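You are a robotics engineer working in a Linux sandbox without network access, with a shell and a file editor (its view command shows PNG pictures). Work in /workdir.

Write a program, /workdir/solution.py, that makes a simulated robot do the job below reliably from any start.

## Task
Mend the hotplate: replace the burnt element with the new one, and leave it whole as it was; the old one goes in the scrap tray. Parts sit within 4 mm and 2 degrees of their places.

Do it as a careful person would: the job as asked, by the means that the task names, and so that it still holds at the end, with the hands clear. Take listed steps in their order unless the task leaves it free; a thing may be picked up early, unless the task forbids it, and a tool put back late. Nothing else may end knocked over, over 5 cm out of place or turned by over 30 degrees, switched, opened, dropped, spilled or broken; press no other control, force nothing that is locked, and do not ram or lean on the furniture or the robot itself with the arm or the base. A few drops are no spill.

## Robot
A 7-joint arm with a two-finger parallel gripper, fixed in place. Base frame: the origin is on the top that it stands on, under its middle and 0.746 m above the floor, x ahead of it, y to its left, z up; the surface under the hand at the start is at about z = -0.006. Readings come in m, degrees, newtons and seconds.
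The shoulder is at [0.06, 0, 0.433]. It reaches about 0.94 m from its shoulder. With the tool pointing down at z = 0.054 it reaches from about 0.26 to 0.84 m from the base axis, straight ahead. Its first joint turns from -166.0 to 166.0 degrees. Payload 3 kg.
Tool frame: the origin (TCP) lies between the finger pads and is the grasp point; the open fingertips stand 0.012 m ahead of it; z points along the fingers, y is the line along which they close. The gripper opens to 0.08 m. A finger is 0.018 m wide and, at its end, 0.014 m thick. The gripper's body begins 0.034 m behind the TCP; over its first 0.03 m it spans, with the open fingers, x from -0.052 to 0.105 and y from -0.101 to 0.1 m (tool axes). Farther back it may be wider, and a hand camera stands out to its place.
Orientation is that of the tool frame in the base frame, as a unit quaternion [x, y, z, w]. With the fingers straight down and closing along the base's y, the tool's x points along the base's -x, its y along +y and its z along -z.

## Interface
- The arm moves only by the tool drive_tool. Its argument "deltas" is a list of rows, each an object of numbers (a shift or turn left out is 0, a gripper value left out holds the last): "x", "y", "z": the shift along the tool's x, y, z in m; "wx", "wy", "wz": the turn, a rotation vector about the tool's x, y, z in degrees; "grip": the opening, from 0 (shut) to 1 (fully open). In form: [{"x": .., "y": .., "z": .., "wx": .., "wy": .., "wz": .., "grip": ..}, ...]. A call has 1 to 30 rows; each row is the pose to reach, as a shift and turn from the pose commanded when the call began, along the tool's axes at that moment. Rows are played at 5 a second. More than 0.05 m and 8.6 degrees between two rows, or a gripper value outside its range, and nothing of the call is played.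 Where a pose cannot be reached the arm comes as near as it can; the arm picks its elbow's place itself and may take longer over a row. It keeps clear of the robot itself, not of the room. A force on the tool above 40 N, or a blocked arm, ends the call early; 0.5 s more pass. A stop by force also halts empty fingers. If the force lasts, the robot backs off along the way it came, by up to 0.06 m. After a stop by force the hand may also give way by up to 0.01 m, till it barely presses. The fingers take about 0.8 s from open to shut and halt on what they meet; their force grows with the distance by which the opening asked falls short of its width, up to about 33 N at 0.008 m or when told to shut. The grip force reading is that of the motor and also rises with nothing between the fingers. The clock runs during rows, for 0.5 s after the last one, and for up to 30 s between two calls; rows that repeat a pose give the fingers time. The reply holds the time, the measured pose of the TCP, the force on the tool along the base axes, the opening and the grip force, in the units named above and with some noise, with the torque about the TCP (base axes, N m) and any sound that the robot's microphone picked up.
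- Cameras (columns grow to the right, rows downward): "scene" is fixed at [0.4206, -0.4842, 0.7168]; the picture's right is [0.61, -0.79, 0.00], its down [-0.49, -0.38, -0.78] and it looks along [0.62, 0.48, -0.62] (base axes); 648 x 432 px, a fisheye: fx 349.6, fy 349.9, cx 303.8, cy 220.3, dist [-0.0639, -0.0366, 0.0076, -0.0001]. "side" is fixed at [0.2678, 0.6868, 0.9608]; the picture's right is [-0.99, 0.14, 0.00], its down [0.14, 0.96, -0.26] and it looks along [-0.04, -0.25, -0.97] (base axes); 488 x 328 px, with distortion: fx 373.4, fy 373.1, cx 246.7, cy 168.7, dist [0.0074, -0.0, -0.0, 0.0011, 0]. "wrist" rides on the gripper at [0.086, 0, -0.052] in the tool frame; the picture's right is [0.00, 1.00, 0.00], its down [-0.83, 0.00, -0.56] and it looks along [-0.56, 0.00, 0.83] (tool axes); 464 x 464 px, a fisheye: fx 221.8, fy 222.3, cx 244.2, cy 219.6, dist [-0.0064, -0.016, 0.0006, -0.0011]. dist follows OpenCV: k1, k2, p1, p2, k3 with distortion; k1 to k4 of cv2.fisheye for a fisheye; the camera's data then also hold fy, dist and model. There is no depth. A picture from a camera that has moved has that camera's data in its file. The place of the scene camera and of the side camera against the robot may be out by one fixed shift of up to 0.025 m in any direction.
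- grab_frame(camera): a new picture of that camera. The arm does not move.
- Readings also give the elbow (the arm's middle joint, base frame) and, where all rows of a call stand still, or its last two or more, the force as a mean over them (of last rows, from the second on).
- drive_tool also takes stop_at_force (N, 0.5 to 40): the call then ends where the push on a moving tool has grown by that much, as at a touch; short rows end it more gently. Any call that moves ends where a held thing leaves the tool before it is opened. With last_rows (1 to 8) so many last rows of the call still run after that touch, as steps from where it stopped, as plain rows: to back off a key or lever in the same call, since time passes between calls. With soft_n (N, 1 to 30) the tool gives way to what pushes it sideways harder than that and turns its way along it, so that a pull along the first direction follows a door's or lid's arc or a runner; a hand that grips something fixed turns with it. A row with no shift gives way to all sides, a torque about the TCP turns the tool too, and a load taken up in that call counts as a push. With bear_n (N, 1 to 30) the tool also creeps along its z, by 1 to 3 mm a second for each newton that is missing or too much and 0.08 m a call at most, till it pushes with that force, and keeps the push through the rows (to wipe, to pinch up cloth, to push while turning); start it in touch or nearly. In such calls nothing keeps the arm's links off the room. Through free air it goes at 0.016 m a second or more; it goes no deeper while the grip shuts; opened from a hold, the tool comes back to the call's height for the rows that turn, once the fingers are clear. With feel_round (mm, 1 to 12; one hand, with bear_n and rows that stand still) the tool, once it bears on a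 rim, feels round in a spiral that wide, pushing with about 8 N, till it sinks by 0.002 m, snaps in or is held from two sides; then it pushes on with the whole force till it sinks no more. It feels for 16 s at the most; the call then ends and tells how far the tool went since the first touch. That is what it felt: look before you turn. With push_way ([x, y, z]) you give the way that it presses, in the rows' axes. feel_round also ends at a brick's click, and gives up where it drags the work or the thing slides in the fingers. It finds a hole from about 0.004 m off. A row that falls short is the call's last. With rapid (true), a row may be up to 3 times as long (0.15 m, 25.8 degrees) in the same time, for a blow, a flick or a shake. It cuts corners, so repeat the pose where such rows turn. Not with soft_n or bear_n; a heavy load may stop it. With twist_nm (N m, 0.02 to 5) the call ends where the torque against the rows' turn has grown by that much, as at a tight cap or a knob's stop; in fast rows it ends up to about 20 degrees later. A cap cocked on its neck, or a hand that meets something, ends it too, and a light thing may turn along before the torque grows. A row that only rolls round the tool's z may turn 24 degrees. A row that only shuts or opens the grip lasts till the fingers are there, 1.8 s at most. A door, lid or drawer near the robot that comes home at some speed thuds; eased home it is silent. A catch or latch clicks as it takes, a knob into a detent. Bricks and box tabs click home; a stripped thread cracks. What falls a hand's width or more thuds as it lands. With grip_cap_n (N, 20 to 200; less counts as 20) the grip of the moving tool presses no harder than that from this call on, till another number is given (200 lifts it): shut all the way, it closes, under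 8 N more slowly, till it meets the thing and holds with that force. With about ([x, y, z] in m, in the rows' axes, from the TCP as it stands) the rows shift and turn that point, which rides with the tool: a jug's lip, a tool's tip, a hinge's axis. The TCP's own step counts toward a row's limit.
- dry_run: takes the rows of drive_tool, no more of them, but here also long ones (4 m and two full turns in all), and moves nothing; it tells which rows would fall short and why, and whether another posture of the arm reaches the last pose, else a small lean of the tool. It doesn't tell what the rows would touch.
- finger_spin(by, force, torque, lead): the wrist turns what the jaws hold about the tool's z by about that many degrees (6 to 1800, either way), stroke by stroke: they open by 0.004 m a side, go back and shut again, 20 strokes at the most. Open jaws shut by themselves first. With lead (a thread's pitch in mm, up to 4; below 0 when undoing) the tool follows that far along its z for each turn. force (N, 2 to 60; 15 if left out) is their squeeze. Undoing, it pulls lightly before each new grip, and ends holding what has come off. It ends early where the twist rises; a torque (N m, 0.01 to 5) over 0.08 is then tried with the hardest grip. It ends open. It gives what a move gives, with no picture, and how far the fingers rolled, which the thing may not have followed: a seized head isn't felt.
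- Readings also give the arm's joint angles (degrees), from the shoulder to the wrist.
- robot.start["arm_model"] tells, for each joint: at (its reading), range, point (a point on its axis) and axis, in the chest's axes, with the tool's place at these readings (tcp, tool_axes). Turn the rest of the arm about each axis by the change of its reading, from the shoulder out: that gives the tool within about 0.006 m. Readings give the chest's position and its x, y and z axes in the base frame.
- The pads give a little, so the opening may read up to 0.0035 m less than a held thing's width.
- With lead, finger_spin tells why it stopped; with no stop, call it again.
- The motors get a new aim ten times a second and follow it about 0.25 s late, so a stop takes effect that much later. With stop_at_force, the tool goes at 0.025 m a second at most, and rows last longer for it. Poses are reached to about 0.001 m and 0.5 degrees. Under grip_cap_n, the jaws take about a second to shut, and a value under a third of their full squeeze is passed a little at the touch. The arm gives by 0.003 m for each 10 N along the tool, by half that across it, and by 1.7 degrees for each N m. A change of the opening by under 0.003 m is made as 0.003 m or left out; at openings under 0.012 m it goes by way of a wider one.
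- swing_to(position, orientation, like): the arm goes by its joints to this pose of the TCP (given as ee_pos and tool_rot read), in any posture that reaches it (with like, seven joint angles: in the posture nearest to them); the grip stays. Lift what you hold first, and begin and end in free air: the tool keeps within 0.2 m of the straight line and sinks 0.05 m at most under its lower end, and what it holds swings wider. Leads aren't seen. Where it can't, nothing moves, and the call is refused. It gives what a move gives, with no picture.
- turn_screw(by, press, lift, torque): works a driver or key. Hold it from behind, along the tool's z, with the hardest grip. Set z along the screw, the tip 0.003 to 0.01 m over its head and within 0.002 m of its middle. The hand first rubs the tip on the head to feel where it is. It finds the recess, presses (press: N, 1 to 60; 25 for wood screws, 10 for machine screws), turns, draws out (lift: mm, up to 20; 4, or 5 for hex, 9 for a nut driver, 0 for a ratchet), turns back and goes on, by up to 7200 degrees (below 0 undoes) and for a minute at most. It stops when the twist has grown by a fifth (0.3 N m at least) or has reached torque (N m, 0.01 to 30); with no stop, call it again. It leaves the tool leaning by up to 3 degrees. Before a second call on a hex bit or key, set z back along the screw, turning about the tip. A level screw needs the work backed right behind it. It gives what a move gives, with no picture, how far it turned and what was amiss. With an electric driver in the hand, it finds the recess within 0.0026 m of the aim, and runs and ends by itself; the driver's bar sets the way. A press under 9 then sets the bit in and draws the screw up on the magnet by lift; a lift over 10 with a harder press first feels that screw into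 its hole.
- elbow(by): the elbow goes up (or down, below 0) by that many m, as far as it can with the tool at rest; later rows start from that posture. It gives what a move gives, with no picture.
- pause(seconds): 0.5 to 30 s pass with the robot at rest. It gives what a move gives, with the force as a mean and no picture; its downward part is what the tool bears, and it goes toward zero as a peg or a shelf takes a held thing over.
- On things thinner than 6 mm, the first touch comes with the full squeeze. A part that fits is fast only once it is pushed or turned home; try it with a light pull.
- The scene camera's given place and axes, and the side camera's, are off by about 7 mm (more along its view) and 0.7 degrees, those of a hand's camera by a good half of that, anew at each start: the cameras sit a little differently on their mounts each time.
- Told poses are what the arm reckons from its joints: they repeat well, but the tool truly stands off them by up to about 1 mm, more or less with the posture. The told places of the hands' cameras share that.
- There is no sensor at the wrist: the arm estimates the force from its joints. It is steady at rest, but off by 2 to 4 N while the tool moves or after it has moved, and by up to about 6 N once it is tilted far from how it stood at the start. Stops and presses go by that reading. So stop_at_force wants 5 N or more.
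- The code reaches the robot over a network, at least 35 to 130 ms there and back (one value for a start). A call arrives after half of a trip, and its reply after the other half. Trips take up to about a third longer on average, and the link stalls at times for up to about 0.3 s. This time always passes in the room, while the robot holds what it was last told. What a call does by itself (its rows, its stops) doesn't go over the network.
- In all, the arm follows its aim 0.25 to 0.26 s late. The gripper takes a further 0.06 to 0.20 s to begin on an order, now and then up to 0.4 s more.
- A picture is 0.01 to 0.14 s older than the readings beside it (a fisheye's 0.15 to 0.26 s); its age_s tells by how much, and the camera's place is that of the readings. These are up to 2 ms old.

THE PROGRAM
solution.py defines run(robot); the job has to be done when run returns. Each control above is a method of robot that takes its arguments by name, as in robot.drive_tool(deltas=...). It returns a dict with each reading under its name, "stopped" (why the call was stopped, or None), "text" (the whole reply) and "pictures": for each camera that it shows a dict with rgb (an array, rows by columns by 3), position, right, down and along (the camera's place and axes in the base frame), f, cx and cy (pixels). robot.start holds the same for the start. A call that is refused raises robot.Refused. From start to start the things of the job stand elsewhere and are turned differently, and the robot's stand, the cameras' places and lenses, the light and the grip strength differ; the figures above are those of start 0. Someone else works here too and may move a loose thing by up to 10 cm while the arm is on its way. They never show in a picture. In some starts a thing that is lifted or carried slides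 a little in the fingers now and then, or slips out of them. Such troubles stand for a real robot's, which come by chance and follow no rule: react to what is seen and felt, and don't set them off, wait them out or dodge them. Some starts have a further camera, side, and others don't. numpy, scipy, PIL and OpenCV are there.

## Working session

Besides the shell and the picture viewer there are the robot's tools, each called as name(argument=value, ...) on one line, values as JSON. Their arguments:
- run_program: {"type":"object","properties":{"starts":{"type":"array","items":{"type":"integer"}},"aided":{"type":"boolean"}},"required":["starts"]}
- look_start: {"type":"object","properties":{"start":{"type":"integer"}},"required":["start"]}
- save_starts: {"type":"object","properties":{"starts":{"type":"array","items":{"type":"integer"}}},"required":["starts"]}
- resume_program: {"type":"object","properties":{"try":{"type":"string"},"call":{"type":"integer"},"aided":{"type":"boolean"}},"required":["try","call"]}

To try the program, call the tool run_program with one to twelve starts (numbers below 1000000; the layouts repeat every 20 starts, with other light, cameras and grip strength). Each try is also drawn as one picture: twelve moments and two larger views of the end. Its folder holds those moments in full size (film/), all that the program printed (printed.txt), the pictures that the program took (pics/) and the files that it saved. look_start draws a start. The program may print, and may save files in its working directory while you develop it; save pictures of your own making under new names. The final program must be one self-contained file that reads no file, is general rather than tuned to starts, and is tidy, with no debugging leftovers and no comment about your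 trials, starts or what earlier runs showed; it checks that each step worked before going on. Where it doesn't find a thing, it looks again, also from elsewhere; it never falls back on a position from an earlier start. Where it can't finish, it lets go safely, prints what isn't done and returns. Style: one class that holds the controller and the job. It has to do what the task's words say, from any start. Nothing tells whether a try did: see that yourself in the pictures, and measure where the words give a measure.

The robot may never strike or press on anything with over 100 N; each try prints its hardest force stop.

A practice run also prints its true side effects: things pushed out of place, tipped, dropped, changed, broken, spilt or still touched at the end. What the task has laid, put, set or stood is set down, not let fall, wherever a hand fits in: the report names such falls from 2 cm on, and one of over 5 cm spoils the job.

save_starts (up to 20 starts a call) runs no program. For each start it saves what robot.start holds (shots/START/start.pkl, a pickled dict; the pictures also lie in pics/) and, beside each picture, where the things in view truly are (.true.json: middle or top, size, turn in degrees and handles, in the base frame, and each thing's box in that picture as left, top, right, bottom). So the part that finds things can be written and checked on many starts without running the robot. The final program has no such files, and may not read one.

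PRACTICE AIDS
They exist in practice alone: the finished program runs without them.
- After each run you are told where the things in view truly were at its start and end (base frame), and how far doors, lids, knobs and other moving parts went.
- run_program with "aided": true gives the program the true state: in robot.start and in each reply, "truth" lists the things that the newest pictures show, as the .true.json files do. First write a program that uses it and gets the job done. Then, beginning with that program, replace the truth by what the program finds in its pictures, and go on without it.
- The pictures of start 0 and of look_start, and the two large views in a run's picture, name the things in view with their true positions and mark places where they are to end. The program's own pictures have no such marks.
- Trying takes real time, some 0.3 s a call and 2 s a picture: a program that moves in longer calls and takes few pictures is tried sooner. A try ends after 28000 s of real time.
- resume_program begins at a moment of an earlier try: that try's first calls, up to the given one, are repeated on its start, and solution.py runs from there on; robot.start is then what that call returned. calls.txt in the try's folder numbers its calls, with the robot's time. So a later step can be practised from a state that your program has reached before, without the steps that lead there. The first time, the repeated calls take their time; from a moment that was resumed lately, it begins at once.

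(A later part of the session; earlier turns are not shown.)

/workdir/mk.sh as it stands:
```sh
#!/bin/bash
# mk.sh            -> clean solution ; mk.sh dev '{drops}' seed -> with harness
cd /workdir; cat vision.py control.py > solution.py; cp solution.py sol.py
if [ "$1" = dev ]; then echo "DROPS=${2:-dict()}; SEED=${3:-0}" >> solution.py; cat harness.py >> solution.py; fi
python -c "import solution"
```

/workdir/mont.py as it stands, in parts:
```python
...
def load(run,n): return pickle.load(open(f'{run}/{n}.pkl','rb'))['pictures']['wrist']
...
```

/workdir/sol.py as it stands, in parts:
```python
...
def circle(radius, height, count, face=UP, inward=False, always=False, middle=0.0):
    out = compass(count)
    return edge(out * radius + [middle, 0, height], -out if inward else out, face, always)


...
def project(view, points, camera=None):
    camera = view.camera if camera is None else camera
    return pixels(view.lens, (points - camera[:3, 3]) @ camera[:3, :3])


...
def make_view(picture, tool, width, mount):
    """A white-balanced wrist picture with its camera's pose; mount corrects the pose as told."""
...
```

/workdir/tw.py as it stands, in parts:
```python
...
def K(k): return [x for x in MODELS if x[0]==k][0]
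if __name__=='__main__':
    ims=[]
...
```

```bash
cd /workdir && cut -c1-190 runs/023_start1009/log.txt | head -230
```

```text
look 1 t 3.4 roll -70 j35 3 1  
look 2 t 7.2 roll 0 j35 -16 -5  
look 3 t 11.6 roll -50 j35 -11 -2  
look 4 t 14.0 roll -50 j35 -12 11  
look 5 t 18.3 roll 10 j35 -6 -2  
look 6 t 21.6 roll 40 j35 0 -1  
look 7 t 26.7 roll 130 j35 16 -14  
look 8 t 29.6 roll 100 j35 20 4  
survey err [0.4 0.2 0.3] yaw -0.4 tilt 0.0/0 [ 0.1  1.6  0.2 -2.3  2.8  1.6] 15
look 9 t 32.7 roll 80 j35 15 -13  
look 10 t 37.3 roll 0 j35 2 -1  
  accept case True 0.82 err [ 0.5  0.2 -0.2] yaw -0.4 tilt 0.1/0
  accept grid True 0.61 err [ 0.   0.3 -0. ] yaw -0.4 tilt 0.0/0
  approach True 54 0 every row is in reach
  grip lean 0 3.0 s
look 11 t 47.5 roll 54 j35 8 -10  
  accept case True 0.96 err [0.7 0.3 0.5] yaw -0.3 tilt 0.0/0
  shut 0.029 [0.4, 0.4, -0.8] clear 0.065 [35.3, 27.1, 3.9, 144.5, -13.2, 8.5, -43.5]
  bear 6.0 [0.2, -0.6, -6.4] z 46.7
look 12 t 63.2 roll 54 j35 8 -11 grid err [-0.4  0.7 -1.2] yaw -0.6 tilt 0.0/0 sure 0.71
look 13 t 67.4 roll 30 j35 -5 5 grid err [ 0.4  0.8 -0.8] yaw -0.2 tilt 0.3/0 sure 0.75
  STOP 70.1 stopped in row 9: the held thing left the tool; the commanded pose is now t [0.4442, 0.0383, 0.0878]
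  go failed [443.5  38.1  83.2] [0.4442, 0.0383, 0.0878] [7.3, 26.5, 0.0, 153.3, 6.8, 0.2, -35.1] None
Trying to take the grid off: the grid slipped out of the fingers
look 14 t 76.6 roll 0 j35 -9 7  
look 15 t 81.3 roll 80 j35 4 -4  
  accept grid True 0.87 err [0.1 0.3 0.5] yaw -0.5 tilt 0.0/0
look 16 t 86.3 roll 80 j35 15 -13  
look 17 t 91.0 roll 0 j35 2 -2  
  accept case True 0.84 err [ 0.4  0.1 -0.2] yaw -0.4 tilt 0.0/0
  accept burnt element True 0.6 err [-0.1 -3.   1.5] yaw -6.8 tilt 0.0/0
  approach True 33 30 every row is in reach
  grip lean 30 2.3 s
look 18 t 99.0 roll 31 j35 2 -18  
  accept case True 1.0 err [0.4 0.7 0.2] yaw -0.3 tilt 0.0/0
  shut 0.0252 [-1.0, 1.3, 3.9] clear 0.02 [45.9, 35.4, 0.0, 124.8, -18.6, 48.2, -12.3]
  HEARD 112.3 pop [-1.4, 1.4, -3.5]
  bear 6.0 [-1.4, 1.4, -3.5] z 30.6
look 19 t 115.4 roll 32 j35 1 -18 burnt element err [-0.4  0.3 -0.8] yaw -6.8 tilt 0.6/0 sure 0.82
look 20 t 119.3 roll 11 j35 13 -15 burnt element err [ 0.2  0.9 -1.5] yaw -27.3 tilt 1.8/3 sure 0.58
  accept tray False 0.33 err [ 0.1  0.5 -0.7] yaw -0.4 tilt 0.0/0
look 21 t 122.6 roll 0 j35 16 7 burnt element err [ 1.4  2.4 -0.9] yaw -24.8 tilt 25.7/32 sure 0.92
look 22 t 127.5 roll 80 j35 4 2 burnt element err [-2.   1.5 -0.8] yaw -23.5 tilt 34.2/39 sure 0.70
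  accept tray True 0.73 err [-0.3  0.3 -0.3] yaw -0.4 tilt 0.0/0
look 23 t 132.7 roll 11 j35 3 -8 burnt element err [ 0.3  1.3 -2. ] yaw -30.0 tilt 1.2/5 sure 0.40
  STOP 136.6 stopped in row 3: the force on the tool changed by as much as was asked; th [0.1542, 0.2583, 0.0806]
Trying to put the burnt element in the tray: the burnt element does not go down
  bear 6.0 [-0.2, -1.2, -3.7] z 26.7
look 24 t 146.5 roll 75 j35 -19 -22 burnt element err [ 2.2  7.4 -4. ] yaw -47.6 tilt 0.2/28 sure 0.14
  STOP 168.0 stopped in row 20: the force on the tool changed by as much as was asked; t [0.6825, 0.0573, 0.0251]
look 25 t 178.6 roll 80 j35 1 -1  
look 26 t 183.3 roll 0 j35 -15 15  
  accept burnt element True 0.82 err [ 0.2 -0.1 -0.3] yaw 0.8 tilt 0.7/0
  approach True -54 9 every row is in reach
  grip lean 10 0.9 s
  UNTWIST [41.7, 33.5, -35.4, 115.0, 19.1, 33.6, 45.2] [13.7, 27.8, -7.2, 115.4, -8.3, 32.2, 63.4] None
look 27 t 193.6 roll -55 j35 -8 -8  
  accept burnt element True 0.86 err [ 0.6 -1.2  0.1] yaw 0.8 tilt 0.6/0
  shut 0.0252 [-0.2, -0.1, 0.3] clear 0.018 [13.1, 55.4, -7.5, 104.1, -7.2, 16.1, 65.0]
  bear 6.0 [0.4, 0.1, -3.6] z -34.8
look 28 t 210.0 roll -54 j35 -8 -7 burnt element err [ 1.6 -2.1 -0.2] yaw 0.9 tilt 0.7/0 sure 0.69
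  UNTWIST [-27.7, 13.4, 85.5, 168.9, -32.3, 24.5, -150.3] [50.7, -1.0, 20.0, 170.4, 8.3, 21.2, -177.7] burnt element
look 29 t 229.1 roll 171 j35 12 -9 burnt element err [-0.2 -1.  -0. ] yaw -15.7 tilt 1.1/3 sure 0.59
  accept tray True 0.71 err [-0.8  0.5 -0.2] yaw -0.4 tilt 0.0/0
  STOP 232.9 stopped in row 5: the force on the tool changed by as much as was asked; th [0.1539, 0.2622, 0.0746]
Trying to put the burnt element in the tray: the burnt element does not go down
  bear 6.0 [2.4, 3.8, -5.3] z 20.4
look 30 t 246.4 roll 37 j35 -20 42 burnt element err [ 1.1  1.  -0.4] yaw -2.9 tilt 2.4/2 sure 0.80
  STOP 258.8 stopped in row 22: the force on the tool changed by as much as was asked; t [0.6896, 0.0649, 0.0285]
  UNTWIST [41.3, 36.8, -38.2, 108.9, 31.4, 45.4, -19.8] [12.6, 29.9, -7.2, 110.1, 5.4, 40.7, -3.5] None
look 31 t 272.5 roll 0 j35 -6 6  
look 32 t 277.2 roll 80 j35 9 -10  
  accept burnt element True 0.81 err [ 0.3 -0.2 -0.1] yaw -2.8 tilt 0.1/0
  approach True 36 10 every row is in reach
  grip lean 10 1.2 s
look 33 t 283.5 roll 36 j35 7 5  
  accept burnt element True 0.86 err [0.9 0.7 0. ] yaw -2.0 tilt 0.5/0
  shut 0.0252 [-1.6, 1.1, -0.2] clear 0.017 [-1.4, 55.3, 6.7, 105.8, 4.5, 11.4, -44.4]
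  bear 6.0 [-0.5, 1.7, -1.4] z -35.3
look 34 t 300.0 roll 36 j35 6 7 burnt element err [ 1.6  1.2 -0.7] yaw -0.4 tilt 0.6/0 sure 0.84
  UNTWIST [-33.9, 12.9, 92.8, 169.2, -30.2, 25.7, -149.6] [64.5, -2.1, 6.0, 170.4, 5.7, 22.6, -173.7] burnt element
look 35 t 316.0 roll 169 j35 4 8 burnt element err [-0.9 -1.5 -0.7] yaw -20.2 tilt 2.2/5 sure 0.60
  accept tray True 0.68 err [-0.5 -1.4 -0. ] yaw -0.4 tilt 0.0/0
  STOP 319.5 stopped in row 3: the force on the tool changed by as much as was asked; th [0.1535, 0.2585, 0.0843]
Trying to put the burnt element in the tray: the burnt element slipped out of the fingers
look 36 t 328.1 roll 80 j35 11 2  
look 37 t 332.8 roll 0 j35 14 0  
  accept burnt element True 0.76 err [-0.4  0.3  0.5] yaw 0.0 tilt 0.0/0
  accept tray True 0.8 err [0.4 0.8 0.1] yaw -0.4 tilt 0.0/0
  approach True 19 30 every row is in reach
  grip lean 30 2.3 s
look 38 t 340.5 roll 17 j35 7 -20  
  accept burnt element True 0.87 err [-0.3  0.8 -0.4] yaw -0.1 tilt 0.3/0
  STOP 348.7 stopped in row 20: the force on the tool passed its limit at 40 N (the read [0.164, 0.2788, 0.033]
  bear 1.0 [-1.7, -0.6, 1.5] z -26.0
  shut 0.0252 [-1.5, -0.5, 1.7] clear 0.017 [65.9, 35.5, 3.5, 145.7, -23.6, 29.5, 5.4]
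  bear 6.0 [-1.2, -0.9, -2.2] z -20.9
look 39 t 357.9 roll 18 j35 9 -18 burnt element err [-0.2  0.5 -1.4] yaw -0.1 tilt 0.3/0 sure 0.89
look 40 t 360.1 roll 16 j35 9 -17 burnt element err [ 0.6  0.6 -1.6] yaw -0.7 tilt 1.5/3 sure 0.69
  accept tray False 0.35 err [-0.5  0.9 -0.2] yaw -0.4 tilt 0.0/0
look 41 t 363.6 roll 0 j35 10 6 burnt element err [ 0.8  2.6 -0.9] yaw 0.5 tilt 25.8/34 sure 0.85
look 42 t 368.5 roll 80 j35 -1 -1 burnt element err [-2.7  0.6 -0.2] yaw 1.7 tilt 32.9/39 sure 0.53
  accept tray True 0.75 err [-0.4  0.7 -0.4] yaw -0.2 tilt 0.0/0
look 43 t 373.4 roll 18 j35 -1 -10 burnt element err [ 0.   2.2 -1.7] yaw -2.7 tilt 1.5/6 sure 0.56
  STOP 377.7 stopped in row 5: the force on the tool changed by as much as was asked; th [0.156, 0.2634, 0.074]
Trying to put the burnt element in the tray: the burnt element does not go down
  bear 6.0 [-2.2, 0.8, -3.2] z 20.1
look 44 t 387.7 roll 55 j35 -20 -9 burnt element err [ 2.9 -4.4 -3.4] yaw 3.4 tilt 0.4/28 sure 0.42
  STOP 400.3 stopped in row 22: the force on the tool changed by as much as was asked; t [0.6833, 0.0699, 0.0243]
look 45 t 411.4 roll 80 j35 -2 2  
look 46 t 416.1 roll 0 j35 -18 18  
  accept burnt element True 0.82 err [0.6 0.1 0.1] yaw -0.9 tilt 0.0/0
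  approach True 124 0 every row is in reach
  grip lean 0 0.9 s
look 47 t 425.0 roll 124 j35 4 -7  
  accept burnt element True 0.91 err [-0.8  1.1 -0.4] yaw 0.4 tilt 0.5/0
  shut 0.0252 [0.5, 0.4, -0.6] clear 0.036 [2.5, 55.6, 3.5, 100.8, -8.6, 23.6, -119.1]
  bear 6.0 [-0.9, -0.1, -4.9] z -35.1
look 48 t 441.2 roll 125 j35 4 -6 burnt element err [-1.1  0.3 -0.5] yaw -0.4 tilt 0.8/0 sure 0.84
look 49 t 447.6 roll 172 j35 -7 -54 burnt element err [-0.9 -1.9 -0.8] yaw -30.6 tilt 0.6/0 sure 0.75
  accept tray True 0.6 err [-0.7 -1.  -0.5] yaw -0.4 tilt 0.0/0
  STOP 450.1 stopped in row 7: the force on the tool passed its limit at 40 N (the readi [0.152, 0.2575, 0.0833]
  go failed [152.7 256.7  72.2] [0.152, 0.2575, 0.0833] [83.4, 27.9, -24.7, 164.0, -56.6, -13.3, -125.7] None
Trying to put the burnt element in the tray: the burnt element slipped out of the fingers
  UNTWIST [28.2, -19.9, 51.6, 170.8, 31.7, 32.0, -101.5] [74.4, -14.2, -5.1, 172.2, -3.2, 27.8, -77.8] None
look 50 t 462.9 roll 80 j35 -5 0  
look 51 t 467.6 roll 0 j35 -1 0  
  accept burnt element True 0.79 err [-0.4 -0.1 -0. ] yaw -0.4 tilt 0.0/0
  accept tray True 0.8 err [ 0.   0.6 -0.2] yaw -0.3 tilt 0.0/0
  approach True -37 30 every row is in reach
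  grip lean 30 2.0 s
look 52 t 475.7 roll -34 j35 -2 31  
  accept burnt element True 0.86 err [ 0.5  0.2 -0.3] yaw 0.1 tilt 0.4/0
  shut 0.0252 [0.9, 2.0, 3.2] clear 0.017 [66.6, 35.4, 0.8, 146.9, 34.9, 28.3, -1.8]
  bear 6.0 [-0.2, -0.1, -4.1] z -22.9
look 53 t 491.2 roll -36 j35 -3 27 burnt element err [ 0.6  0.7 -1.4] yaw 0.2 tilt 0.2/0 sure 0.91
look 54 t 494.9 roll 10 j35 -6 -3 burnt element err [ 0.1  1.  -1.1] yaw 25.4 tilt 1.0/1 sure 0.93
  accept tray False 0.34 err [-0.1  0.3 -0.5] yaw -0.3 tilt 0.0/0
look 55 t 498.2 roll 1 j35 -8 -5 burnt element err [ 0.7  1.4 -0.9] yaw 25.0 tilt 25.9/29 sure 0.98
look 56 t 503.1 roll 80 j35 -23 -12 burnt element err [-1.6  0.6 -0.2] yaw 22.5 tilt 32.1/35 sure 0.51
  accept tray True 0.75 err [0.  0.4 0. ] yaw -0.4 tilt 0.0/0
look 57 t 509.6 roll -30 j35 -27 28 burnt element err [ 1.5  0.1 -1. ] yaw 26.8 tilt 0.9/3 sure 0.85
  STOP 513.6 stopped in row 3: the force on the tool changed by as much as was asked; th [0.1558, 0.2653, 0.0776]
Trying to put the burnt element in the tray: the burnt element does not go down
  bear 6.0 [3.7, 5.9, -8.0] z 23.5
  STOP 518.2 stopped in row 3: the held thing left the tool; the commanded pose is now t [0.2055, 0.2435, 0.1168]
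  go failed [681.5  59.9 116.4] [0.2055, 0.2435, 0.1168] [87.5, 21.9, -27.2, 151.4, 27.8, 45.3, -8.0] None
  UNTWIST [85.4, -15.7, -32.1, 171.3, -18.5, 29.5, 12.4] [58.0, -13.8, 1.0, 171.8, -0.2, 28.1, 0.2] None
look 58 t 528.1 roll 0 j35 1 0  
look 59 t 532.8 roll 80 j35 2 1  
  accept burnt element True 0.85 err [ 0.2 -0.   0.9] yaw 1.5 tilt 15.4/14
  accept tray True 0.59 err [ 0.6 -0.2  0.2] yaw -0.4 tilt 0.1/0
  approach True -39 17 every row is in reach
  grip lean 30 2.0 s
look 60 t 543.3 roll -38 j35 2 13  
  accept burnt element True 0.84 err [1.2 0.2 0. ] yaw 0.1 tilt 14.2/14
  STOP 551.8 stopped in row 21: the force on the tool changed by as much as was asked; t [0.1911, 0.2651, 0.0467]
  bear 1.0 [-0.8, 0.5, 0.5] z -12.2
  shut 0.0252 [-1.0, 0.3, 0.5] clear 0.013 [56.1, 31.1, 6.7, 155.6, 16.3, 10.1, 22.0]
  bear 6.0 [-0.4, 0.9, -3.6] z -6.6
look 61 t 561.2 roll -40 j35 5 14 burnt element err [ 0.4 -0.1 -0.4] yaw 0.4 tilt 14.5/14 sure 0.96
look 62 t 565.7 roll 21 j35 8 -17 burnt element err [-0.   1.3 -0.8] yaw 0.4 tilt 0.1/0 sure 0.62
  accept tray False 0.2 err [ 0.1  0.4 -0.2] yaw -0.1 tilt 0.0/0
look 63 t 569.2 roll 0 j35 7 3 burnt element err [ 0.5  1.4 -0.3] yaw -0.9 tilt 23.9/24 sure 0.99
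look 64 t 574.1 roll 80 j35 -5 -2 burnt element err [-1.2  0.5 -1. ] yaw -4.3 tilt 29.3/29 sure 0.43
  accept tray True 0.78 err [-0.   0.  -0.4] yaw -0.1 tilt 0.1/0
look 65 t 580.9 roll -38 j35 -12 28 burnt element err [ 1.  -0.  -1.3] yaw -1.6 tilt 0.2/0 sure 0.88
  STOP 585.0 stopped in row 4: the force on the tool changed by as much as was asked; th [0.1608, 0.2658, 0.0785]
Trying to put the burnt element in the tray: the burnt element does not go down
  bear 6.0 [4.6, 3.9, -10.1] z 23.3
look 66 t 595.0 roll 59 j35 -27 -1 burnt element err [ 2.5  4.9 -0.8] yaw -13.3 tilt 0.2/64 sure 0.10
  STOP 608.1 stopped in row 5: the force on the tool changed by as much as was asked; th [0.6841, 0.056, 0.0671]
look 67 t 618.1 roll 80 j35 -13 13  
look 68 t 622.8 roll 0 j35 -27 28  
  accept burnt element True 0.81 err [ 0.6 -0.4 -0.1] yaw 1.8 tilt 0.0/0
  approach True -6 0 every row is in reach
  grip lean 0 1.0 s
look 69 t 627.6 roll -6 j35 -22 37  
  accept burnt element True 0.9 err [ 1.5 -0.6 -0.2] yaw -0.3 tilt 0.5/0
  shut 0.0252 [0.1, 0.2, -0.3] clear 0.036 [22.7, 57.1, -19.6, 102.9, 38.3, 27.3, -16.0]
  bear 6.0 [0.2, 0.2, -4.1] z -36.5
look 70 t 644.0 roll -9 j35 -27 34 burnt element err [ 1.1 -0.5 -0.3] yaw -0.3 tilt 0.5/0 sure 0.97
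look 71 t 655.6 roll 171 j35 -10 -34 burnt element err [-1.  -1.5 -0.7] yaw -17.0 tilt 1.4/1 sure 0.79
  accept tray True 0.64 err [-0.2 -1.1 -0.7] yaw -0.4 tilt 0.0/0
  STOP 658.9 stopped in row 2: the force on the tool changed by as much as was asked; th [0.155, 0.2614, 0.0761]
Trying to put the burnt element in the tray: the burnt element does not go down
  bear 6.0 [0.4, 5.6, -5.1] z 21.1
look 72 t 672.5 roll 39 j35 -16 26 burnt element err [ 1.1  0.5 -0.1] yaw -1.5 tilt 1.8/2 sure 0.86
  STOP 685.0 stopped in row 21: the force on the tool changed by as much as was asked; t [0.6908, 0.0685, 0.0293]
look 73 t 695.5 roll 0 j35 -27 27  
look 74 t 700.2 roll 80 j35 -11 12  
  accept burnt element True 0.83 err [ 1.  -0.4  0. ] yaw -3.7 tilt 0.1/0
  approach True 33 10 every row is in reach
  grip lean 10 0.9 s
look 75 t 706.4 roll 33 j35 -6 35  
  accept burnt element True 0.86 err [ 1.7  0.3 -0.2] yaw -1.8 tilt 0.6/0
  shut 0.0252 [0.3, 0.5, -0.5] clear 0.018 [13.2, 55.7, -5.2, 103.4, 36.1, 15.3, -64.0]
  bear 6.0 [-1.5, -0.8, -5.2] z -35.4
look 76 t 722.8 roll 34 j35 -10 32 burnt element err [ 1.8  0.5 -0.2] yaw -1.9 tilt 0.7/0 sure 0.80
look 77 t 730.6 roll 132 j35 27 1 burnt element err [-6.6  2.2 -3.1] yaw -22.9 tilt 0.7/2 sure 0.43
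  accept tray True 0.61 err [ 0.  -0.4 -0.5] yaw -0.6 tilt 0.0/0
  go failed [157.5 258.   74.2] [0.1604, 0.2657, 0.0793] [48.7, 25.4, 14.2, 165.7, -0.6, -3.6, -138.8] None
Trying to put the burnt element in the tray: the arm fell short
  bear 6.0 [8.7, 29.2, -1.7] z 20.7
  go failed [160.3 265.2 122. ] [0.1555, 0.256, 0.1195] [35.7, 14.6, 26.7, 170.8, -1.5, 3.1, -137.6] None
  STOP 756.5 stopped in row 10: the force on the tool changed by as much as was asked; t [0.1561, 0.2561, 0.0359]
  UNTWIST [16.0, -26.7, 67.1, 169.1, 44.4, 37.3, -109.9] [74.6, -14.0, -5.5, 171.9, -3.9, 28.0, -77.1] None
look 78 t 772.4 roll 80 j35 -6 0  
look 79 t 777.1 roll 0 j35 -2 0  
  accept burnt element True 0.77 err [0.3 0.8 0.3] yaw -0.2 tilt 0.9/0
  accept tray True 0.81 err [-0.1  0.4 -0.3] yaw -0.3 tilt 0.1/0
look 80 t 784.6 roll 0 j35 -15 16  
look 81 t 789.3 roll 80 j35 0 0  
  accept new element True 0.86 err [ 0.9 -0.2  0.4] yaw 0.3 tilt 0.0/0
  approach True -27 0 every row is in reach
  grip lean 0 0.9 s
look 82 t 797.7 roll -27 j35 -17 22  
  accept new element True 0.85 err [ 1.5 -0.4  0. ] yaw 0.4 tilt 0.1/0
  shut 0.0252 [-2.4, -0.3, 1.8] clear 0.03 [42.9, 69.5, -15.7, 71.6, 22.6, 41.6, 15.9]
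  bear 6.0 [-0.5, -0.4, -3.7] z -26.1
look 83 t 814.5 roll -27 j35 -17 21 new element err [1.1 0.1 0.3] yaw 0.1 tilt 0.7/0 sure 0.69
look 84 t 823.2 roll 129 j35 12 -22 new element err [-0.3 -0.2  0.2] yaw 0.0 tilt 0.8/1 sure 0.90
  accept case True 0.66 err [-1.7 -0.9 -0.4] yaw -0.2 tilt 0.0/0
look 85 t 827.6 roll 80 j35 9 -5 new element err [-0.   0.7 -0.5] yaw 1.0 tilt 0.2/0 sure 0.87
look 86 t 832.5 roll -1 j35 -6 3 new element err [1.  0.5 0. ] yaw 1.0 tilt 0.4/0 sure 0.76
  accept case True 0.97 err [-0.5 -0.3  0.9] yaw -0.4 tilt 0.0/0
look 87 t 842.2 roll 182 j35 23 -33 new element err [-0.3 -0.3 -0.1] yaw 0.2 tilt 0.6/1 sure 0.94
look 88 t 844.6 roll 182 j35 22 -35 new element err [-0.5 -0.7  0. ] yaw 0.6 tilt 0.2/0 sure 0.93
  accept case True 0.97 err [-0.6 -0.9 -0.3] yaw -0.4 tilt 0.0/0
  STOP 850.6 stopped in row 23: the force on the tool changed by as much as was asked; t [0.4847, 0.2996, 0.0892]
```

View /workdir/runs/023_start1009/film.png

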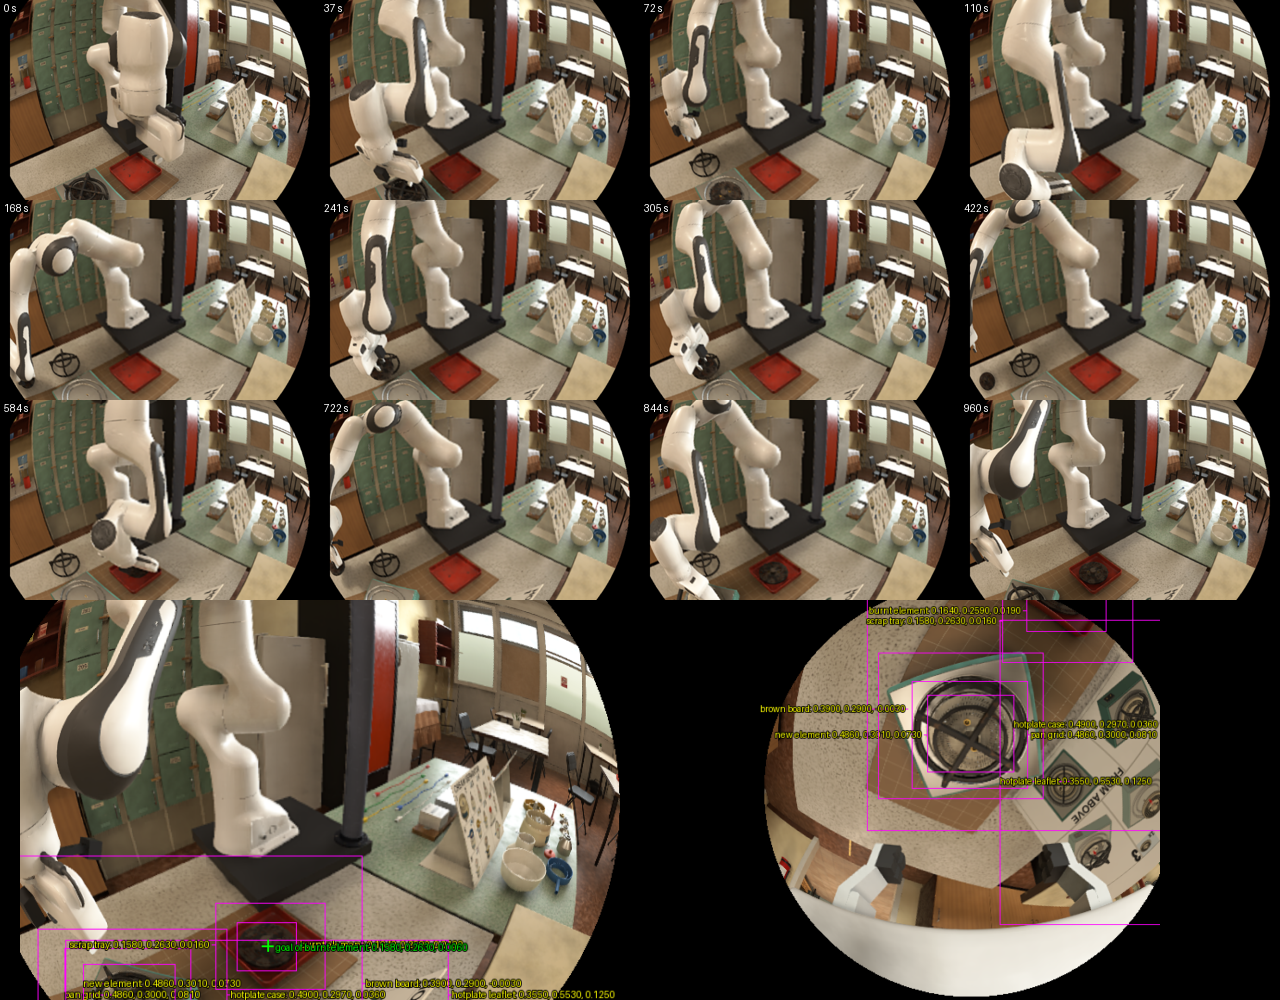

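```bash
cd /workdir && cut -c1-190 runs/023_start1008/log.txt | tail -n 48
```

```text
look 25 t 179.2 roll -5 j35 35 51  
  accept new element True 0.9 err [0.6 0.1 1. ] yaw -0.4 tilt 0.2/0
  shut 0.025 [-1.8, -2.0, 3.4] clear 0.022 [19.3, 47.8, 26.6, 151.6, 38.5, -31.9, -37.1]
  bear 6.0 [-1.3, 0.8, -2.7] z -24.6
look 26 t 195.1 roll -4 j35 27 49 new element err [ 0.3 -0.   0.3] yaw 1.7 tilt 0.6/0 sure 0.79
look 27 t 199.1 roll -23 j35 -22 46 new element err [0.6 0.4 0.2] yaw 1.7 tilt 0.3/1 sure 0.82
  accept case True 0.95 err [-0.4  0.3  1. ] yaw -0.3 tilt 0.0/0
look 28 t 201.7 roll -24 j35 -18 48 new element err [ 0.4 -0.4  0.8] yaw 1.7 tilt 0.4/0 sure 0.84
  accept case True 0.97 err [-0.4  0.2  0.9] yaw -0.3 tilt 0.0/0
  STOP 207.4 stopped in row 22: the force on the tool changed by as much as was asked; t [0.2433, 0.4571, 0.0872]
  bear -1.5 [-0.4, 3.0, 3.7] z 27.6
  bear -1.5 [-1.1, 0.7, 7.0] z 27.5
  bear -1.5 [-1.8, -0.3, 12.2] z 27.5
  bear -1.5 [-2.1, -0.2, 14.5] z 27.4
  bear -1.5 [-2.2, 0.2, 19.3] z 27.4
  bear -1.5 [-2.5, -0.5, 21.8] z 27.4
  bear -1.5 [-2.9, -1.4, 24.0] z 27.1
  HEARD 219.9 snap [-3.9, -5.2, 27.6]
  bear -1.5 [-3.9, -5.2, 27.6] z 26.2
  bear 10.4 [-0.7, 0.6, 1.3] z 26.2
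  UNTWIST [107.8, 15.9, -37.7, 138.5, 19.0, 30.1, -13.1] [66.6, 12.4, 1.5, 138.9, -1.3, 28.8, 1.5] None
look 29 t 235.2 roll 0 j35 2 -2  
look 30 t 239.9 roll 80 j35 18 -16  
  accept case True 0.69 err [-0.4 -0.9  0.7] yaw -0.3 tilt 0.0/0
  accept new element True 0.83 err [ 0.2 -0.1  1.5] yaw 0.2 tilt 0.3/0
look 31 t 244.9 roll 80 j35 28 -25  
look 32 t 249.6 roll 0 j35 13 -11  
  accept grid True 0.8 err [-0.7  0.2  1.1] yaw 0.5 tilt 0.1/0
  approach True 32 0 every row is in reach
  grip lean 0 0.8 s
look 33 t 255.2 roll 32 j35 7 -26  
  accept grid True 0.8 err [-1.1  0.5  0.2] yaw 0.5 tilt 0.2/0
  shut 0.0288 [-2.2, 0.0, 0.0] clear 0.052 [91.5, 40.8, 3.1, 135.7, -26.9, 4.0, -10.7]
  bear 6.0 [-0.2, 2.4, -5.7] z -20.7
look 34 t 271.6 roll 32 j35 17 -20 grid err [-0.2  0.2 -0.3] yaw 0.3 tilt 0.2/0 sure 0.72
look 35 t 275.8 roll 24 j35 6 -8 grid err [-0.3  0.6  0.1] yaw 0.0 tilt 0.1/0 sure 0.65
  accept case True 0.89 err [-0.4 -0.7  0.9] yaw -0.3 tilt 0.0/0
look 36 t 278.8 roll 23 j35 6 -8 grid err [ 0.2  0.7 -0.4] yaw 0.4 tilt 0.3/0 sure 0.62
  accept case True 0.92 err [-0.5 -0.7  0.6] yaw -0.3 tilt 0.0/0
  STOP 285.1 stopped in row 25: the force on the tool changed by as much as was asked; t [0.2434, 0.4564, 0.1007]
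  bear -1.5 [0.4, -0.3, 2.1] z 41.5
  bear -1.5 [2.0, -0.8, 4.4] z 41.5
  bear 2.9 [0.1, 0.2, -1.6] z 41.4
look 37 t 297.9 roll 0 j35 4 -4  
look 38 t 302.6 roll 80 j35 18 -17  
  accept case True 0.69 err [-0.2 -0.7  0.9] yaw -0.3 tilt 0.0/0
  accept grid True 0.62 err [-0.5  1.   0.8] yaw -0.4 tilt 0.1/0
The hotplate is mended.
```

```bash
cd /workdir && ls runs/023_start1009/film runs/023_start1009/pics | head -40; python - <<'E'
import pickle,numpy as np,cv2
ims=[]
for n in (20,22,29,36,37,49):
    d=pickle.load(open(f'runs/023_start1009/v{n}.pkl','rb')); ims.append(d['pictures']['wrist']['rgb'])
m=np.vstack([np.hstack(ims[:3]),np.hstack(ims[3:])])
cv2.imwrite('pics/m.png',m[...,::-1]); print(m.shape)
E
```

```text
runs/023_start1009/film:
00_0s.png
01_37s.png
02_72s.png
03_110s.png
04_168s.png
05_241s.png
06_305s.png
07_422s.png
08_584s.png
09_722s.png
10_844s.png
11_960s.png

runs/023_start1009/pics:
000_scene.json
000_scene.png
000_side.json
000_side.png
000_wrist.json
000_wrist.png
004_wrist.json
004_wrist.png
008_wrist.json
008_wrist.png
012_wrist.json
012_wrist.png
015_wrist.json
015_wrist.png
019_wrist.json
019_wrist.png
022_wrist.json
022_wrist.png
026_wrist.json
026_wrist.png
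029_wrist.json
029_wrist.png
033_wrist.json
033_wrist.png
037_wrist.json
(928, 1392, 3)
```

View /workdir/pics/m.png

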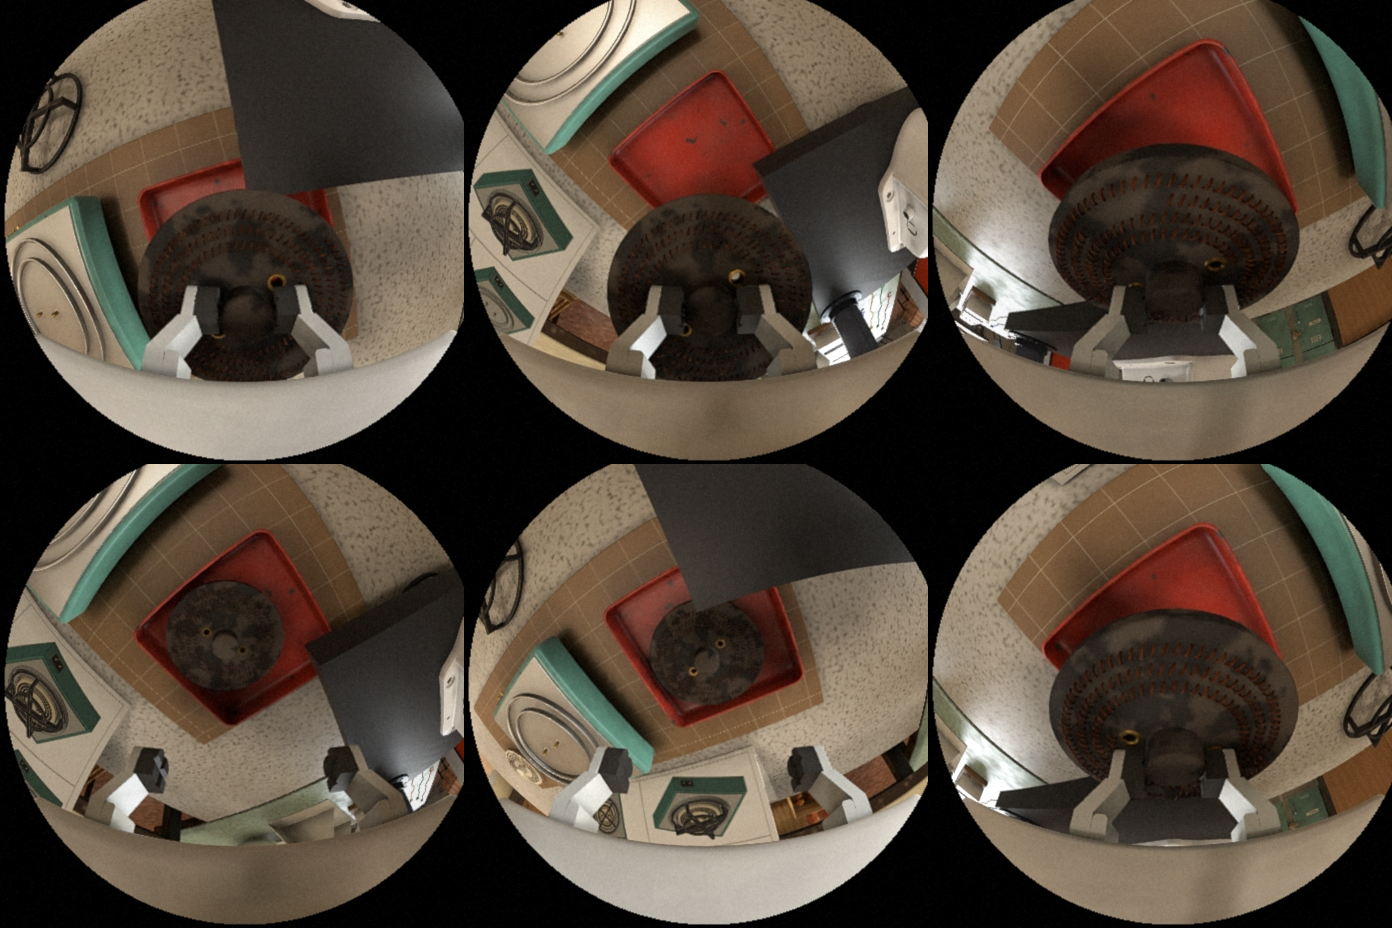

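```bash
cd /workdir && cat > tri.py <<'E'
import pickle,numpy as np,cv2
from sol import *
from scipy.optimize import least_squares
def V(run,n):
    d=pickle.load(open(f'runs/{run}/v{n}.pkl','rb')); return make_view(d['pictures']['wrist'],d['tool'],d['width'],d['mount']),d
if __name__=='__main__':
    r='023_start1009'
    obs=[(36,(304.5,184)),(37,(233,147)),(22,(752-464,163))]
    vs=[(V(r,n)[0],np.array(p)) for n,p in obs]
    s=least_squares(lambda x:np.concatenate([project(v,x)-p for v,p in vs]),[.13,.2,.05]); print(s.x,s.fun)
    ims=[]
    for n,(x,y) in ((36,(310,180)),(22,(292,160)),(50,(310,180))):
        v,d=V(r,n); im=d['pictures']['wrist']['rgb'][y-50:y+50,x-50:x+50].astype(np.float32)
        im=cv2.resize((255*(im/255)**.6).astype(np.uint8),None,fx=5,fy=5,interpolation=cv2.INTER_CUBIC)
        for z in np.arange(-.01,.07,.01):
            p=(project(v,np.r_[s.x[:2],z])-[x-50,y-50]+.5)*5
            cv2.circle(im,tuple(int(a) for a in p),2,(0,255,0),-1); cv2.putText(im,str(round(z*1e3)),(int(p[0])+4,int(p[1])+10),0,.35,(255,255,0))
        ims.append(im)
    cv2.imwrite('pics/m.png',np.hstack(ims)[...,::-1])
E
python tri.py; ls shots | wc -l; python - <<'E'
import json,glob,numpy as np
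rows=[]
for s in sorted(int(p.split('/')[-1]) for p in glob.glob('/workdir/shots/*')):
    T={}
    for f in glob.glob(f'/workdir/shots/{s}/**/*.true.json',recursive=True):
        j=json.load(open(f)); j=j if isinstance(j,list) else j.get('things',j)
        for t in j: T[t['name']]=t
    g=lambda k:(np.round(T[k].get('centre',T[k].get('top')),3).tolist()[:2] if k in T else None)
    rows.append((s%20,s,g('scrap tray') or g('hotplate scrap'),g('new element'),g('hotplate case'),T.get('hotplate case',{}).get('yaw')))
for r in sorted(rows): print(r)
E
```

```text
[0.15022399 0.21870442 0.07947337] [-0.87280499  0.41777565 -1.77960594 -1.87963483 -1.07622828  2.23313727]
20
(0, 0, [0.315, 0.682], [0.309, 0.215], [0.298, 0.447], -95.0)
(1, 1, [0.547, -0.387], [0.048, -0.347], [0.316, -0.341], 168.0)
(2, 2, [0.149, 0.299], [0.647, 0.306], [0.383, 0.326], 5.0)
(3, 3, [0.684, 0.284], [0.36, -0.059], [0.515, 0.121], -137.0)
(4, 4, [0.711, 0.27], [0.401, -0.099], None, None)
(5, 5, [0.613, -0.413], [0.103, -0.285], [0.384, -0.359], 166.0)
(6, 6, [0.675, 0.242], [0.327, -0.136], [0.498, 0.087], -140.0)
(7, 7, [0.686, 0.201], [0.252, 0.259], [0.453, 0.173], -174.0)
(8, 8, [0.227, 0.691], [0.326, 0.235], [0.238, 0.456], -88.0)
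(9, 9, [0.211, 0.217], [0.731, 0.329], [0.444, 0.245], 6.0)
(10, 10, [0.737, 0.107], [0.321, 0.247], [0.505, 0.145], 169.0)
(11, 11, [0.695, 0.303], [0.341, -0.043], None, None)
(12, 12, [0.619, 0.381], [0.336, 0.061], [0.474, 0.195], -129.0)
(13, 13, [0.32, 0.642], [0.02, 0.318], [0.204, 0.438], -121.0)
(14, 14, [0.305, 0.221], [0.77, 0.062], None, None)
(15, 15, [0.497, 0.178], [0.212, -0.268], [0.354, -0.008], -129.0)
(16, 16, [0.623, 0.346], [0.369, -0.071], [0.475, 0.164], -130.0)
(17, 17, [0.654, 0.289], [0.319, -0.064], None, None)
(18, 18, [0.663, 0.287], [0.34, -0.109], [0.495, 0.123], -137.0)
(19, 19, [0.562, 0.362], [0.283, 0.027], [0.442, 0.16], -122.0)
```

View /workdir/pics/m.png

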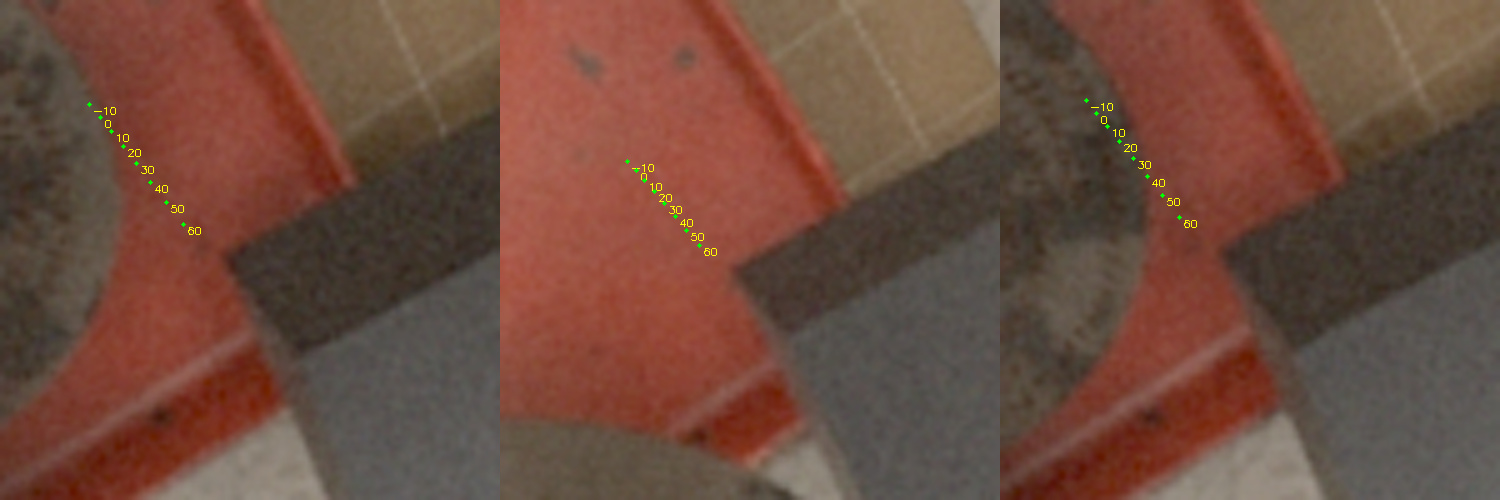

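```bash
cd /workdir && python - <<'E'
from tri import *
r='023_start1009'
obs=[(36,(318.9,199.9)),(37,(233,147)),(22,(297.1,176.5)),(50,(260+293/5-.5,130+350/5-.5))]
vs=[(V(r,n)[0],np.array(p)) for n,p in obs]
s=least_squares(lambda x:np.concatenate([project(v,x)-p for v,p in vs]),[.13,.2,.05]); print(s.x,s.fun.round(1))
obs=[(36,(304.7,181.1)),(22,(288.1,163.5))]
vs=[(V(r,n)[0],np.array(p)) for n,p in obs]
t=least_squares(lambda x:np.concatenate([project(v,np.r_[s.x[:2],x])-p for v,p in vs]),[.05]); print(t.x,t.fun.round(1))
E
ls runs | grep -E "start(2|9|22|29|102|109|5|105|1|21|101)$" | tail -20; grep -n "STAND\|stand" notes* 2>/dev/null | head
```

```text
[0.14711269 0.21655444 0.10183769] [-0.5  0.9 -0.1 -0.   1.1 -0.2 -0.4 -0.7]
[0.07094803] [-0.6  0.5 -0.3  0.2]
004_start1
004_start2
004_start9
005_start1
006_start1
010_start22
012_start5
016_start5
017_start1
017_start2
017_start9
018_start21
018_start22
018_start29
019_start29
021_start101
021_start102
021_start105
021_start109
```

```bash
cd /workdir && python - <<'E'
import pickle,numpy as np
last=None
for n in range(1,90):
    d=pickle.load(open(f'runs/023_start1009/v{n}.pkl','rb')); t=d['T'].get('hotplate case')
    if t and (last is None or np.abs(np.subtract(t['centre'],last)).max()>.002): print(n,t['centre'],t['yaw']); last=t['centre']
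E
cat > solution.py <<'E'
def run(robot):
    r=robot.start; print(r['text'][:900]); print(r.get('arm_model'))
    r=robot.drive_tool(deltas=[{'z':-0.01}]); print(r['text'][:600])
E
```

```text
1 [0.389, 0.289, 0.036] 6.0
24 [0.404, 0.297, 0.036] 10.0
44 [0.412, 0.3, 0.036] 14.0
66 [0.49, 0.297, 0.036] 50.0
```

resume_program(try="022_start1008", call=152)

```text
start 1008: the program ran to its end; ended at 251 s after 1 calls; force stops 0; side effects: none; picture: runs/024_start1008/film.png
truly, at the start (base frame, m): pan grid middle [0.243, 0.457, 0.08], turned -88.0 degrees; new element middle [0.326, 0.235, 0.014], turned -97.0 degrees; burnt element middle [0.243, 0.457, 0.072], turned -88.0 degrees; hotplate scrap top [0.227, 0.691, 0.005], turned -88.0 degrees; hotplate case middle [0.238, 0.456, 0.035], turned -88.0 degrees; hotplate leaflet middle [0.505, 0.446, 0.124], turned -89.0 degrees; brown board middle [0.238, 0.456, -0.004], turned -88.0 degrees
truly, at the end (base frame, m): pan grid middle [-0.016, 0.449, 0.013], turned -49.0 degrees; new element middle [0.243, 0.457, 0.072], turned -90.0 degrees; burnt element middle [0.227, 0.692, 0.018], turned -39.0 degrees; hotplate scrap top [0.227, 0.691, 0.005], turned -88.0 degrees; hotplate case middle [0.238, 0.457, 0.035], turned -88.0 degrees; brown board middle [0.238, 0.457, -0.004], turned -88.0 degrees; scrap tray middle [0.227, 0.691, 0.015], turned -88.0 degrees
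t: 250.0
ee_pos: [0.0575, 0.4486, 0.1671]
tool_rot: [0.768, -0.641, -0.006, -0.018]
contact_force: [-0.2, 1.4, 0.2]
ft_torque: [-0.17, 0.02, -0.04]
width: 0.08
grasp_force: 0.0
joint angles: [80.1, 34.7, 14.8, 112.4, 162.8, -32.8, -173.6]
elbow: [0.0809, 0.2459, 0.647]
out of reach, approached as far as the arm can: row 6 (row 6: joint 5, 6 at its end (1 is at the shoulder); short by 0.037 m and 1.0 degrees)
joints allow a turn about the tool's z of: [290.0, -40.0]
chest position: [0.0, 0.0001, 0.4329]
chest axes: [[1.0, 0.0001, 0.0], [-0.0001, 1.0, 0.0], [0.0, 0.0, 1.0]]
{'at': [48.05, -20.99, 2.78, 157.95, 1.36, 43.03, 49.62], 'range': [[-164.0, 164.0], [-99.0, 99.0], [-164.0, 164.0], [6.0, 174.0], [-164.0, 164.0], [-33.0, 179.0], [-209.0, 119.0]], 'point': [[0.06, 0.0, 0.0], [0.06, 0.0, 0.0], [-0.0157, -0.0842, 0.2951], [0.0328, -0.0243, 0.3246], [0.2402, 0.2224, 0.1001], [0.2402, 0.2224, 0.1001], [0.2972, 0.2894, -0.0069]], 'axis': [[0.0, 0.0, 1.0], [-0.7437, 0.6685, 0.0], [-0.2395, -0.2665, 0.9336], [-0.7731, 0.634, -0.0174], [0.4424, 0.5195, -0.731], [-0.7622, 0.6474, -0.0012], [0.0009, -0.0009, -1.0]], 'slides': [False, False, False, False, False, False, False], 'tcp': [0.2973, 0.2893, -0.1069], 'tool_axes': [[-1.0, -0.0006, -0.0009], [-0.0006, 1.0, -0.0009], [0.0009, -0.0009, -1.0]]}
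t: 251.0
ee_pos: [0.0573, 0.4468, 0.1751]
tool_rot: [0.767, -0.641, -0.009, -0.022]
contact_force: [-1.5, 0.6, -1.2]
ft_torque: [-0.04, -0.02, 0.03]
width: 0.08
grasp_force: 0.0
joint angles: [79.8, 33.2, 15.3, 113.5, 162.8, -32.8, -173.4]
elbow: [0.081, 0.24, 0.6539]
joints allow a turn about the tool's z of: [0.0, 0.0]
chest position: [0.0, 0.0001, 0.4329]
chest axes: [[1.0, 0.0, 0.0], [0.0, 1.0, 0.0], [0.0, 0.0, 1.0]]
```

```bash
cd /workdir && ./mk.sh && cat > yw.py <<'E'
import glob,re,numpy as np
for f in sorted(glob.glob('runs/01[6-9]*/log.txt')+glob.glob('runs/02[13-9]*/log.txt')):
    L=open(f).read().splitlines(); out=[]
    for l in L:
        m=re.search(r'new element.*yaw (-?[\d.]+)',l)
        if m: out.append(('a' if 'accept' in l else 'h')+m.group(1))
    print(f.split('/')[1],' '.join(out[-8:]))
E
python yw.py
```

```text
016_start15 a0.0 a0.7 h-0.7 h-0.5 h-0.5 a-1.1
016_start19 a-0.2 a-3.7 a5.4 a-0.3 h1.5 h0.2 h0.7 a0.1
016_start4 a-0.1 a0.2 h-0.3 h-0.8 h-0.8 a-0.2
016_start5 a-3.6 a0.2 h0.4 h1.1 h0.6 h1.1 a0.5
017_start1 a0.8 a0.9 h1.0 h-0.0 h-0.1 a-0.6
017_start11 a-0.1 a0.3 a-0.2 a-0.5 h0.4 h-0.2 h0.1 a0.5
017_start12 a-0.5 a0.2 h-0.1 h-0.4 h-0.0 a0.6
017_start13 a4.5 h4.8 a-0.3 a-1.6 h-2.3 h-1.0 h-1.3 a0.8
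017_start14 a4.1 a1.1 h2.5 h0.2 h0.2 a-0.3
017_start16 h-0.2 h0.3 a0.4 a0.3 h1.2 h1.0 h1.2 a0.3
017_start17 a2.8 a-0.1 h0.1 h-0.0 h-0.4 h-0.3 a-0.3
017_start2 a2.7 a1.7 h1.5 h0.8 h1.0 a-0.2
017_start3 a0.4 a0.1 h0.2 h-0.2 h0.3 a0.1
017_start6 a3.6 a1.1 a-0.3 h-0.4 h0.0 h-1.2 h-1.0 a0.2
017_start7 a-0.4 a-0.6 h-0.8 h-0.1 h-0.6 a0.9
017_start9 a2.9 a0.4 h0.3 h0.5 h0.7 a2.6
018_start18 a5.2 h5.8 a-1.1 a-0.8 h-0.7 h-0.2 h0.5 a-0.2
018_start20 a0.1 a0.0 a0.2 a0.6 h1.4 h0.8 h0.3 a-0.1
018_start21 a0.6 h0.3 a-5.1 a-0.3 h-0.7 h-0.5 h-0.2 a0.8
018_start22 a0.9 a1.0 h2.0 h0.4 h0.4 h0.9 h0.4 a-0.2
018_start23 a0.7 h1.0 a0.4 a-0.4 h-0.7 h-0.4 h-0.4 a-0.1
018_start24 a1.5 h-0.4 a-0.5 a-0.1 h-0.4 h0.3 h0.4 a-0.3
018_start25 
018_start26 a-0.1 h-0.1 a0.2 a-0.5 h-0.5 h-0.1 h-0.6 a0.8
018_start27 h-1.2 h-1.9 a0.1 a-0.1 h-0.9 h-0.4 h-1.1 a-0.5
018_start28 a1.1 a-0.0 a0.6 a-1.2 h1.6 h0.3 h1.2 a0.2
018_start29 a0.6 a0.5 h0.7 h-0.2 h-0.8 h-0.7 h-0.0 a-0.7
018_start30 a-0.3 a3.1 a-4.7 a-0.0 h0.9 h0.5 h1.1 a-0.1
019_start18 h-0.3 a0.2 a-0.0 h1.9 h1.8 h1.3 h0.9 a-0.2
019_start25 a0.2 h0.4 a2.1 a-0.2 h-0.5 h0.1 h0.1 a0.3
019_start28 a-0.3 h0.5 a-0.7 a-0.8 h-0.9 h-0.2 h-0.1 a0.5
019_start29 a1.5 h0.1 a3.0 a1.3 h-0.1 h-0.5 h-0.5 a-0.0
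021_start100 a-0.1 a0.0 h0.7 h0.2 h0.5 h0.4 a0.2
021_start101 a1.7 a1.2 h1.5 h0.1 h-0.2 a-0.5
021_start102 a-1.6 a0.7 h1.2 h0.3 h0.3 a-0.4
021_start103 a-0.5 a-0.2 h0.5 h-0.6 h-0.5 a0.4
021_start104 a1.0 h2.1 a0.8 a0.6 h0.9 h0.2 h0.6 a0.4
021_start105 a0.9 a0.1 h0.8 h0.8 h0.8 h0.7 h0.6 a0.0
021_start106 a-0.2 a-0.5 h0.1 h1.3 h1.3 a0.8
021_start107 a-0.2 a0.1 h0.1 h0.1 h0.2 a0.4
021_start108 a-1.0 a-0.1 h0.6 h-0.0 h0.7 h0.5 a0.7
021_start109 a1.6 a0.7 a1.0 a0.2 h0.0 h0.0 h-0.0 a0.0
021_start110 a-0.2 a-0.1 h-0.2 h-0.2 h0.5 a0.3
021_start111 a1.0 a0.2 h0.7 h0.9 h0.4 a0.7
023_start1008 a-1.4 a-0.4 h1.7 h1.7 h1.7 a0.2
023_start1009 a0.4 h0.1 h0.0 h1.0 h1.0 h0.2 h0.6 a1.4
```

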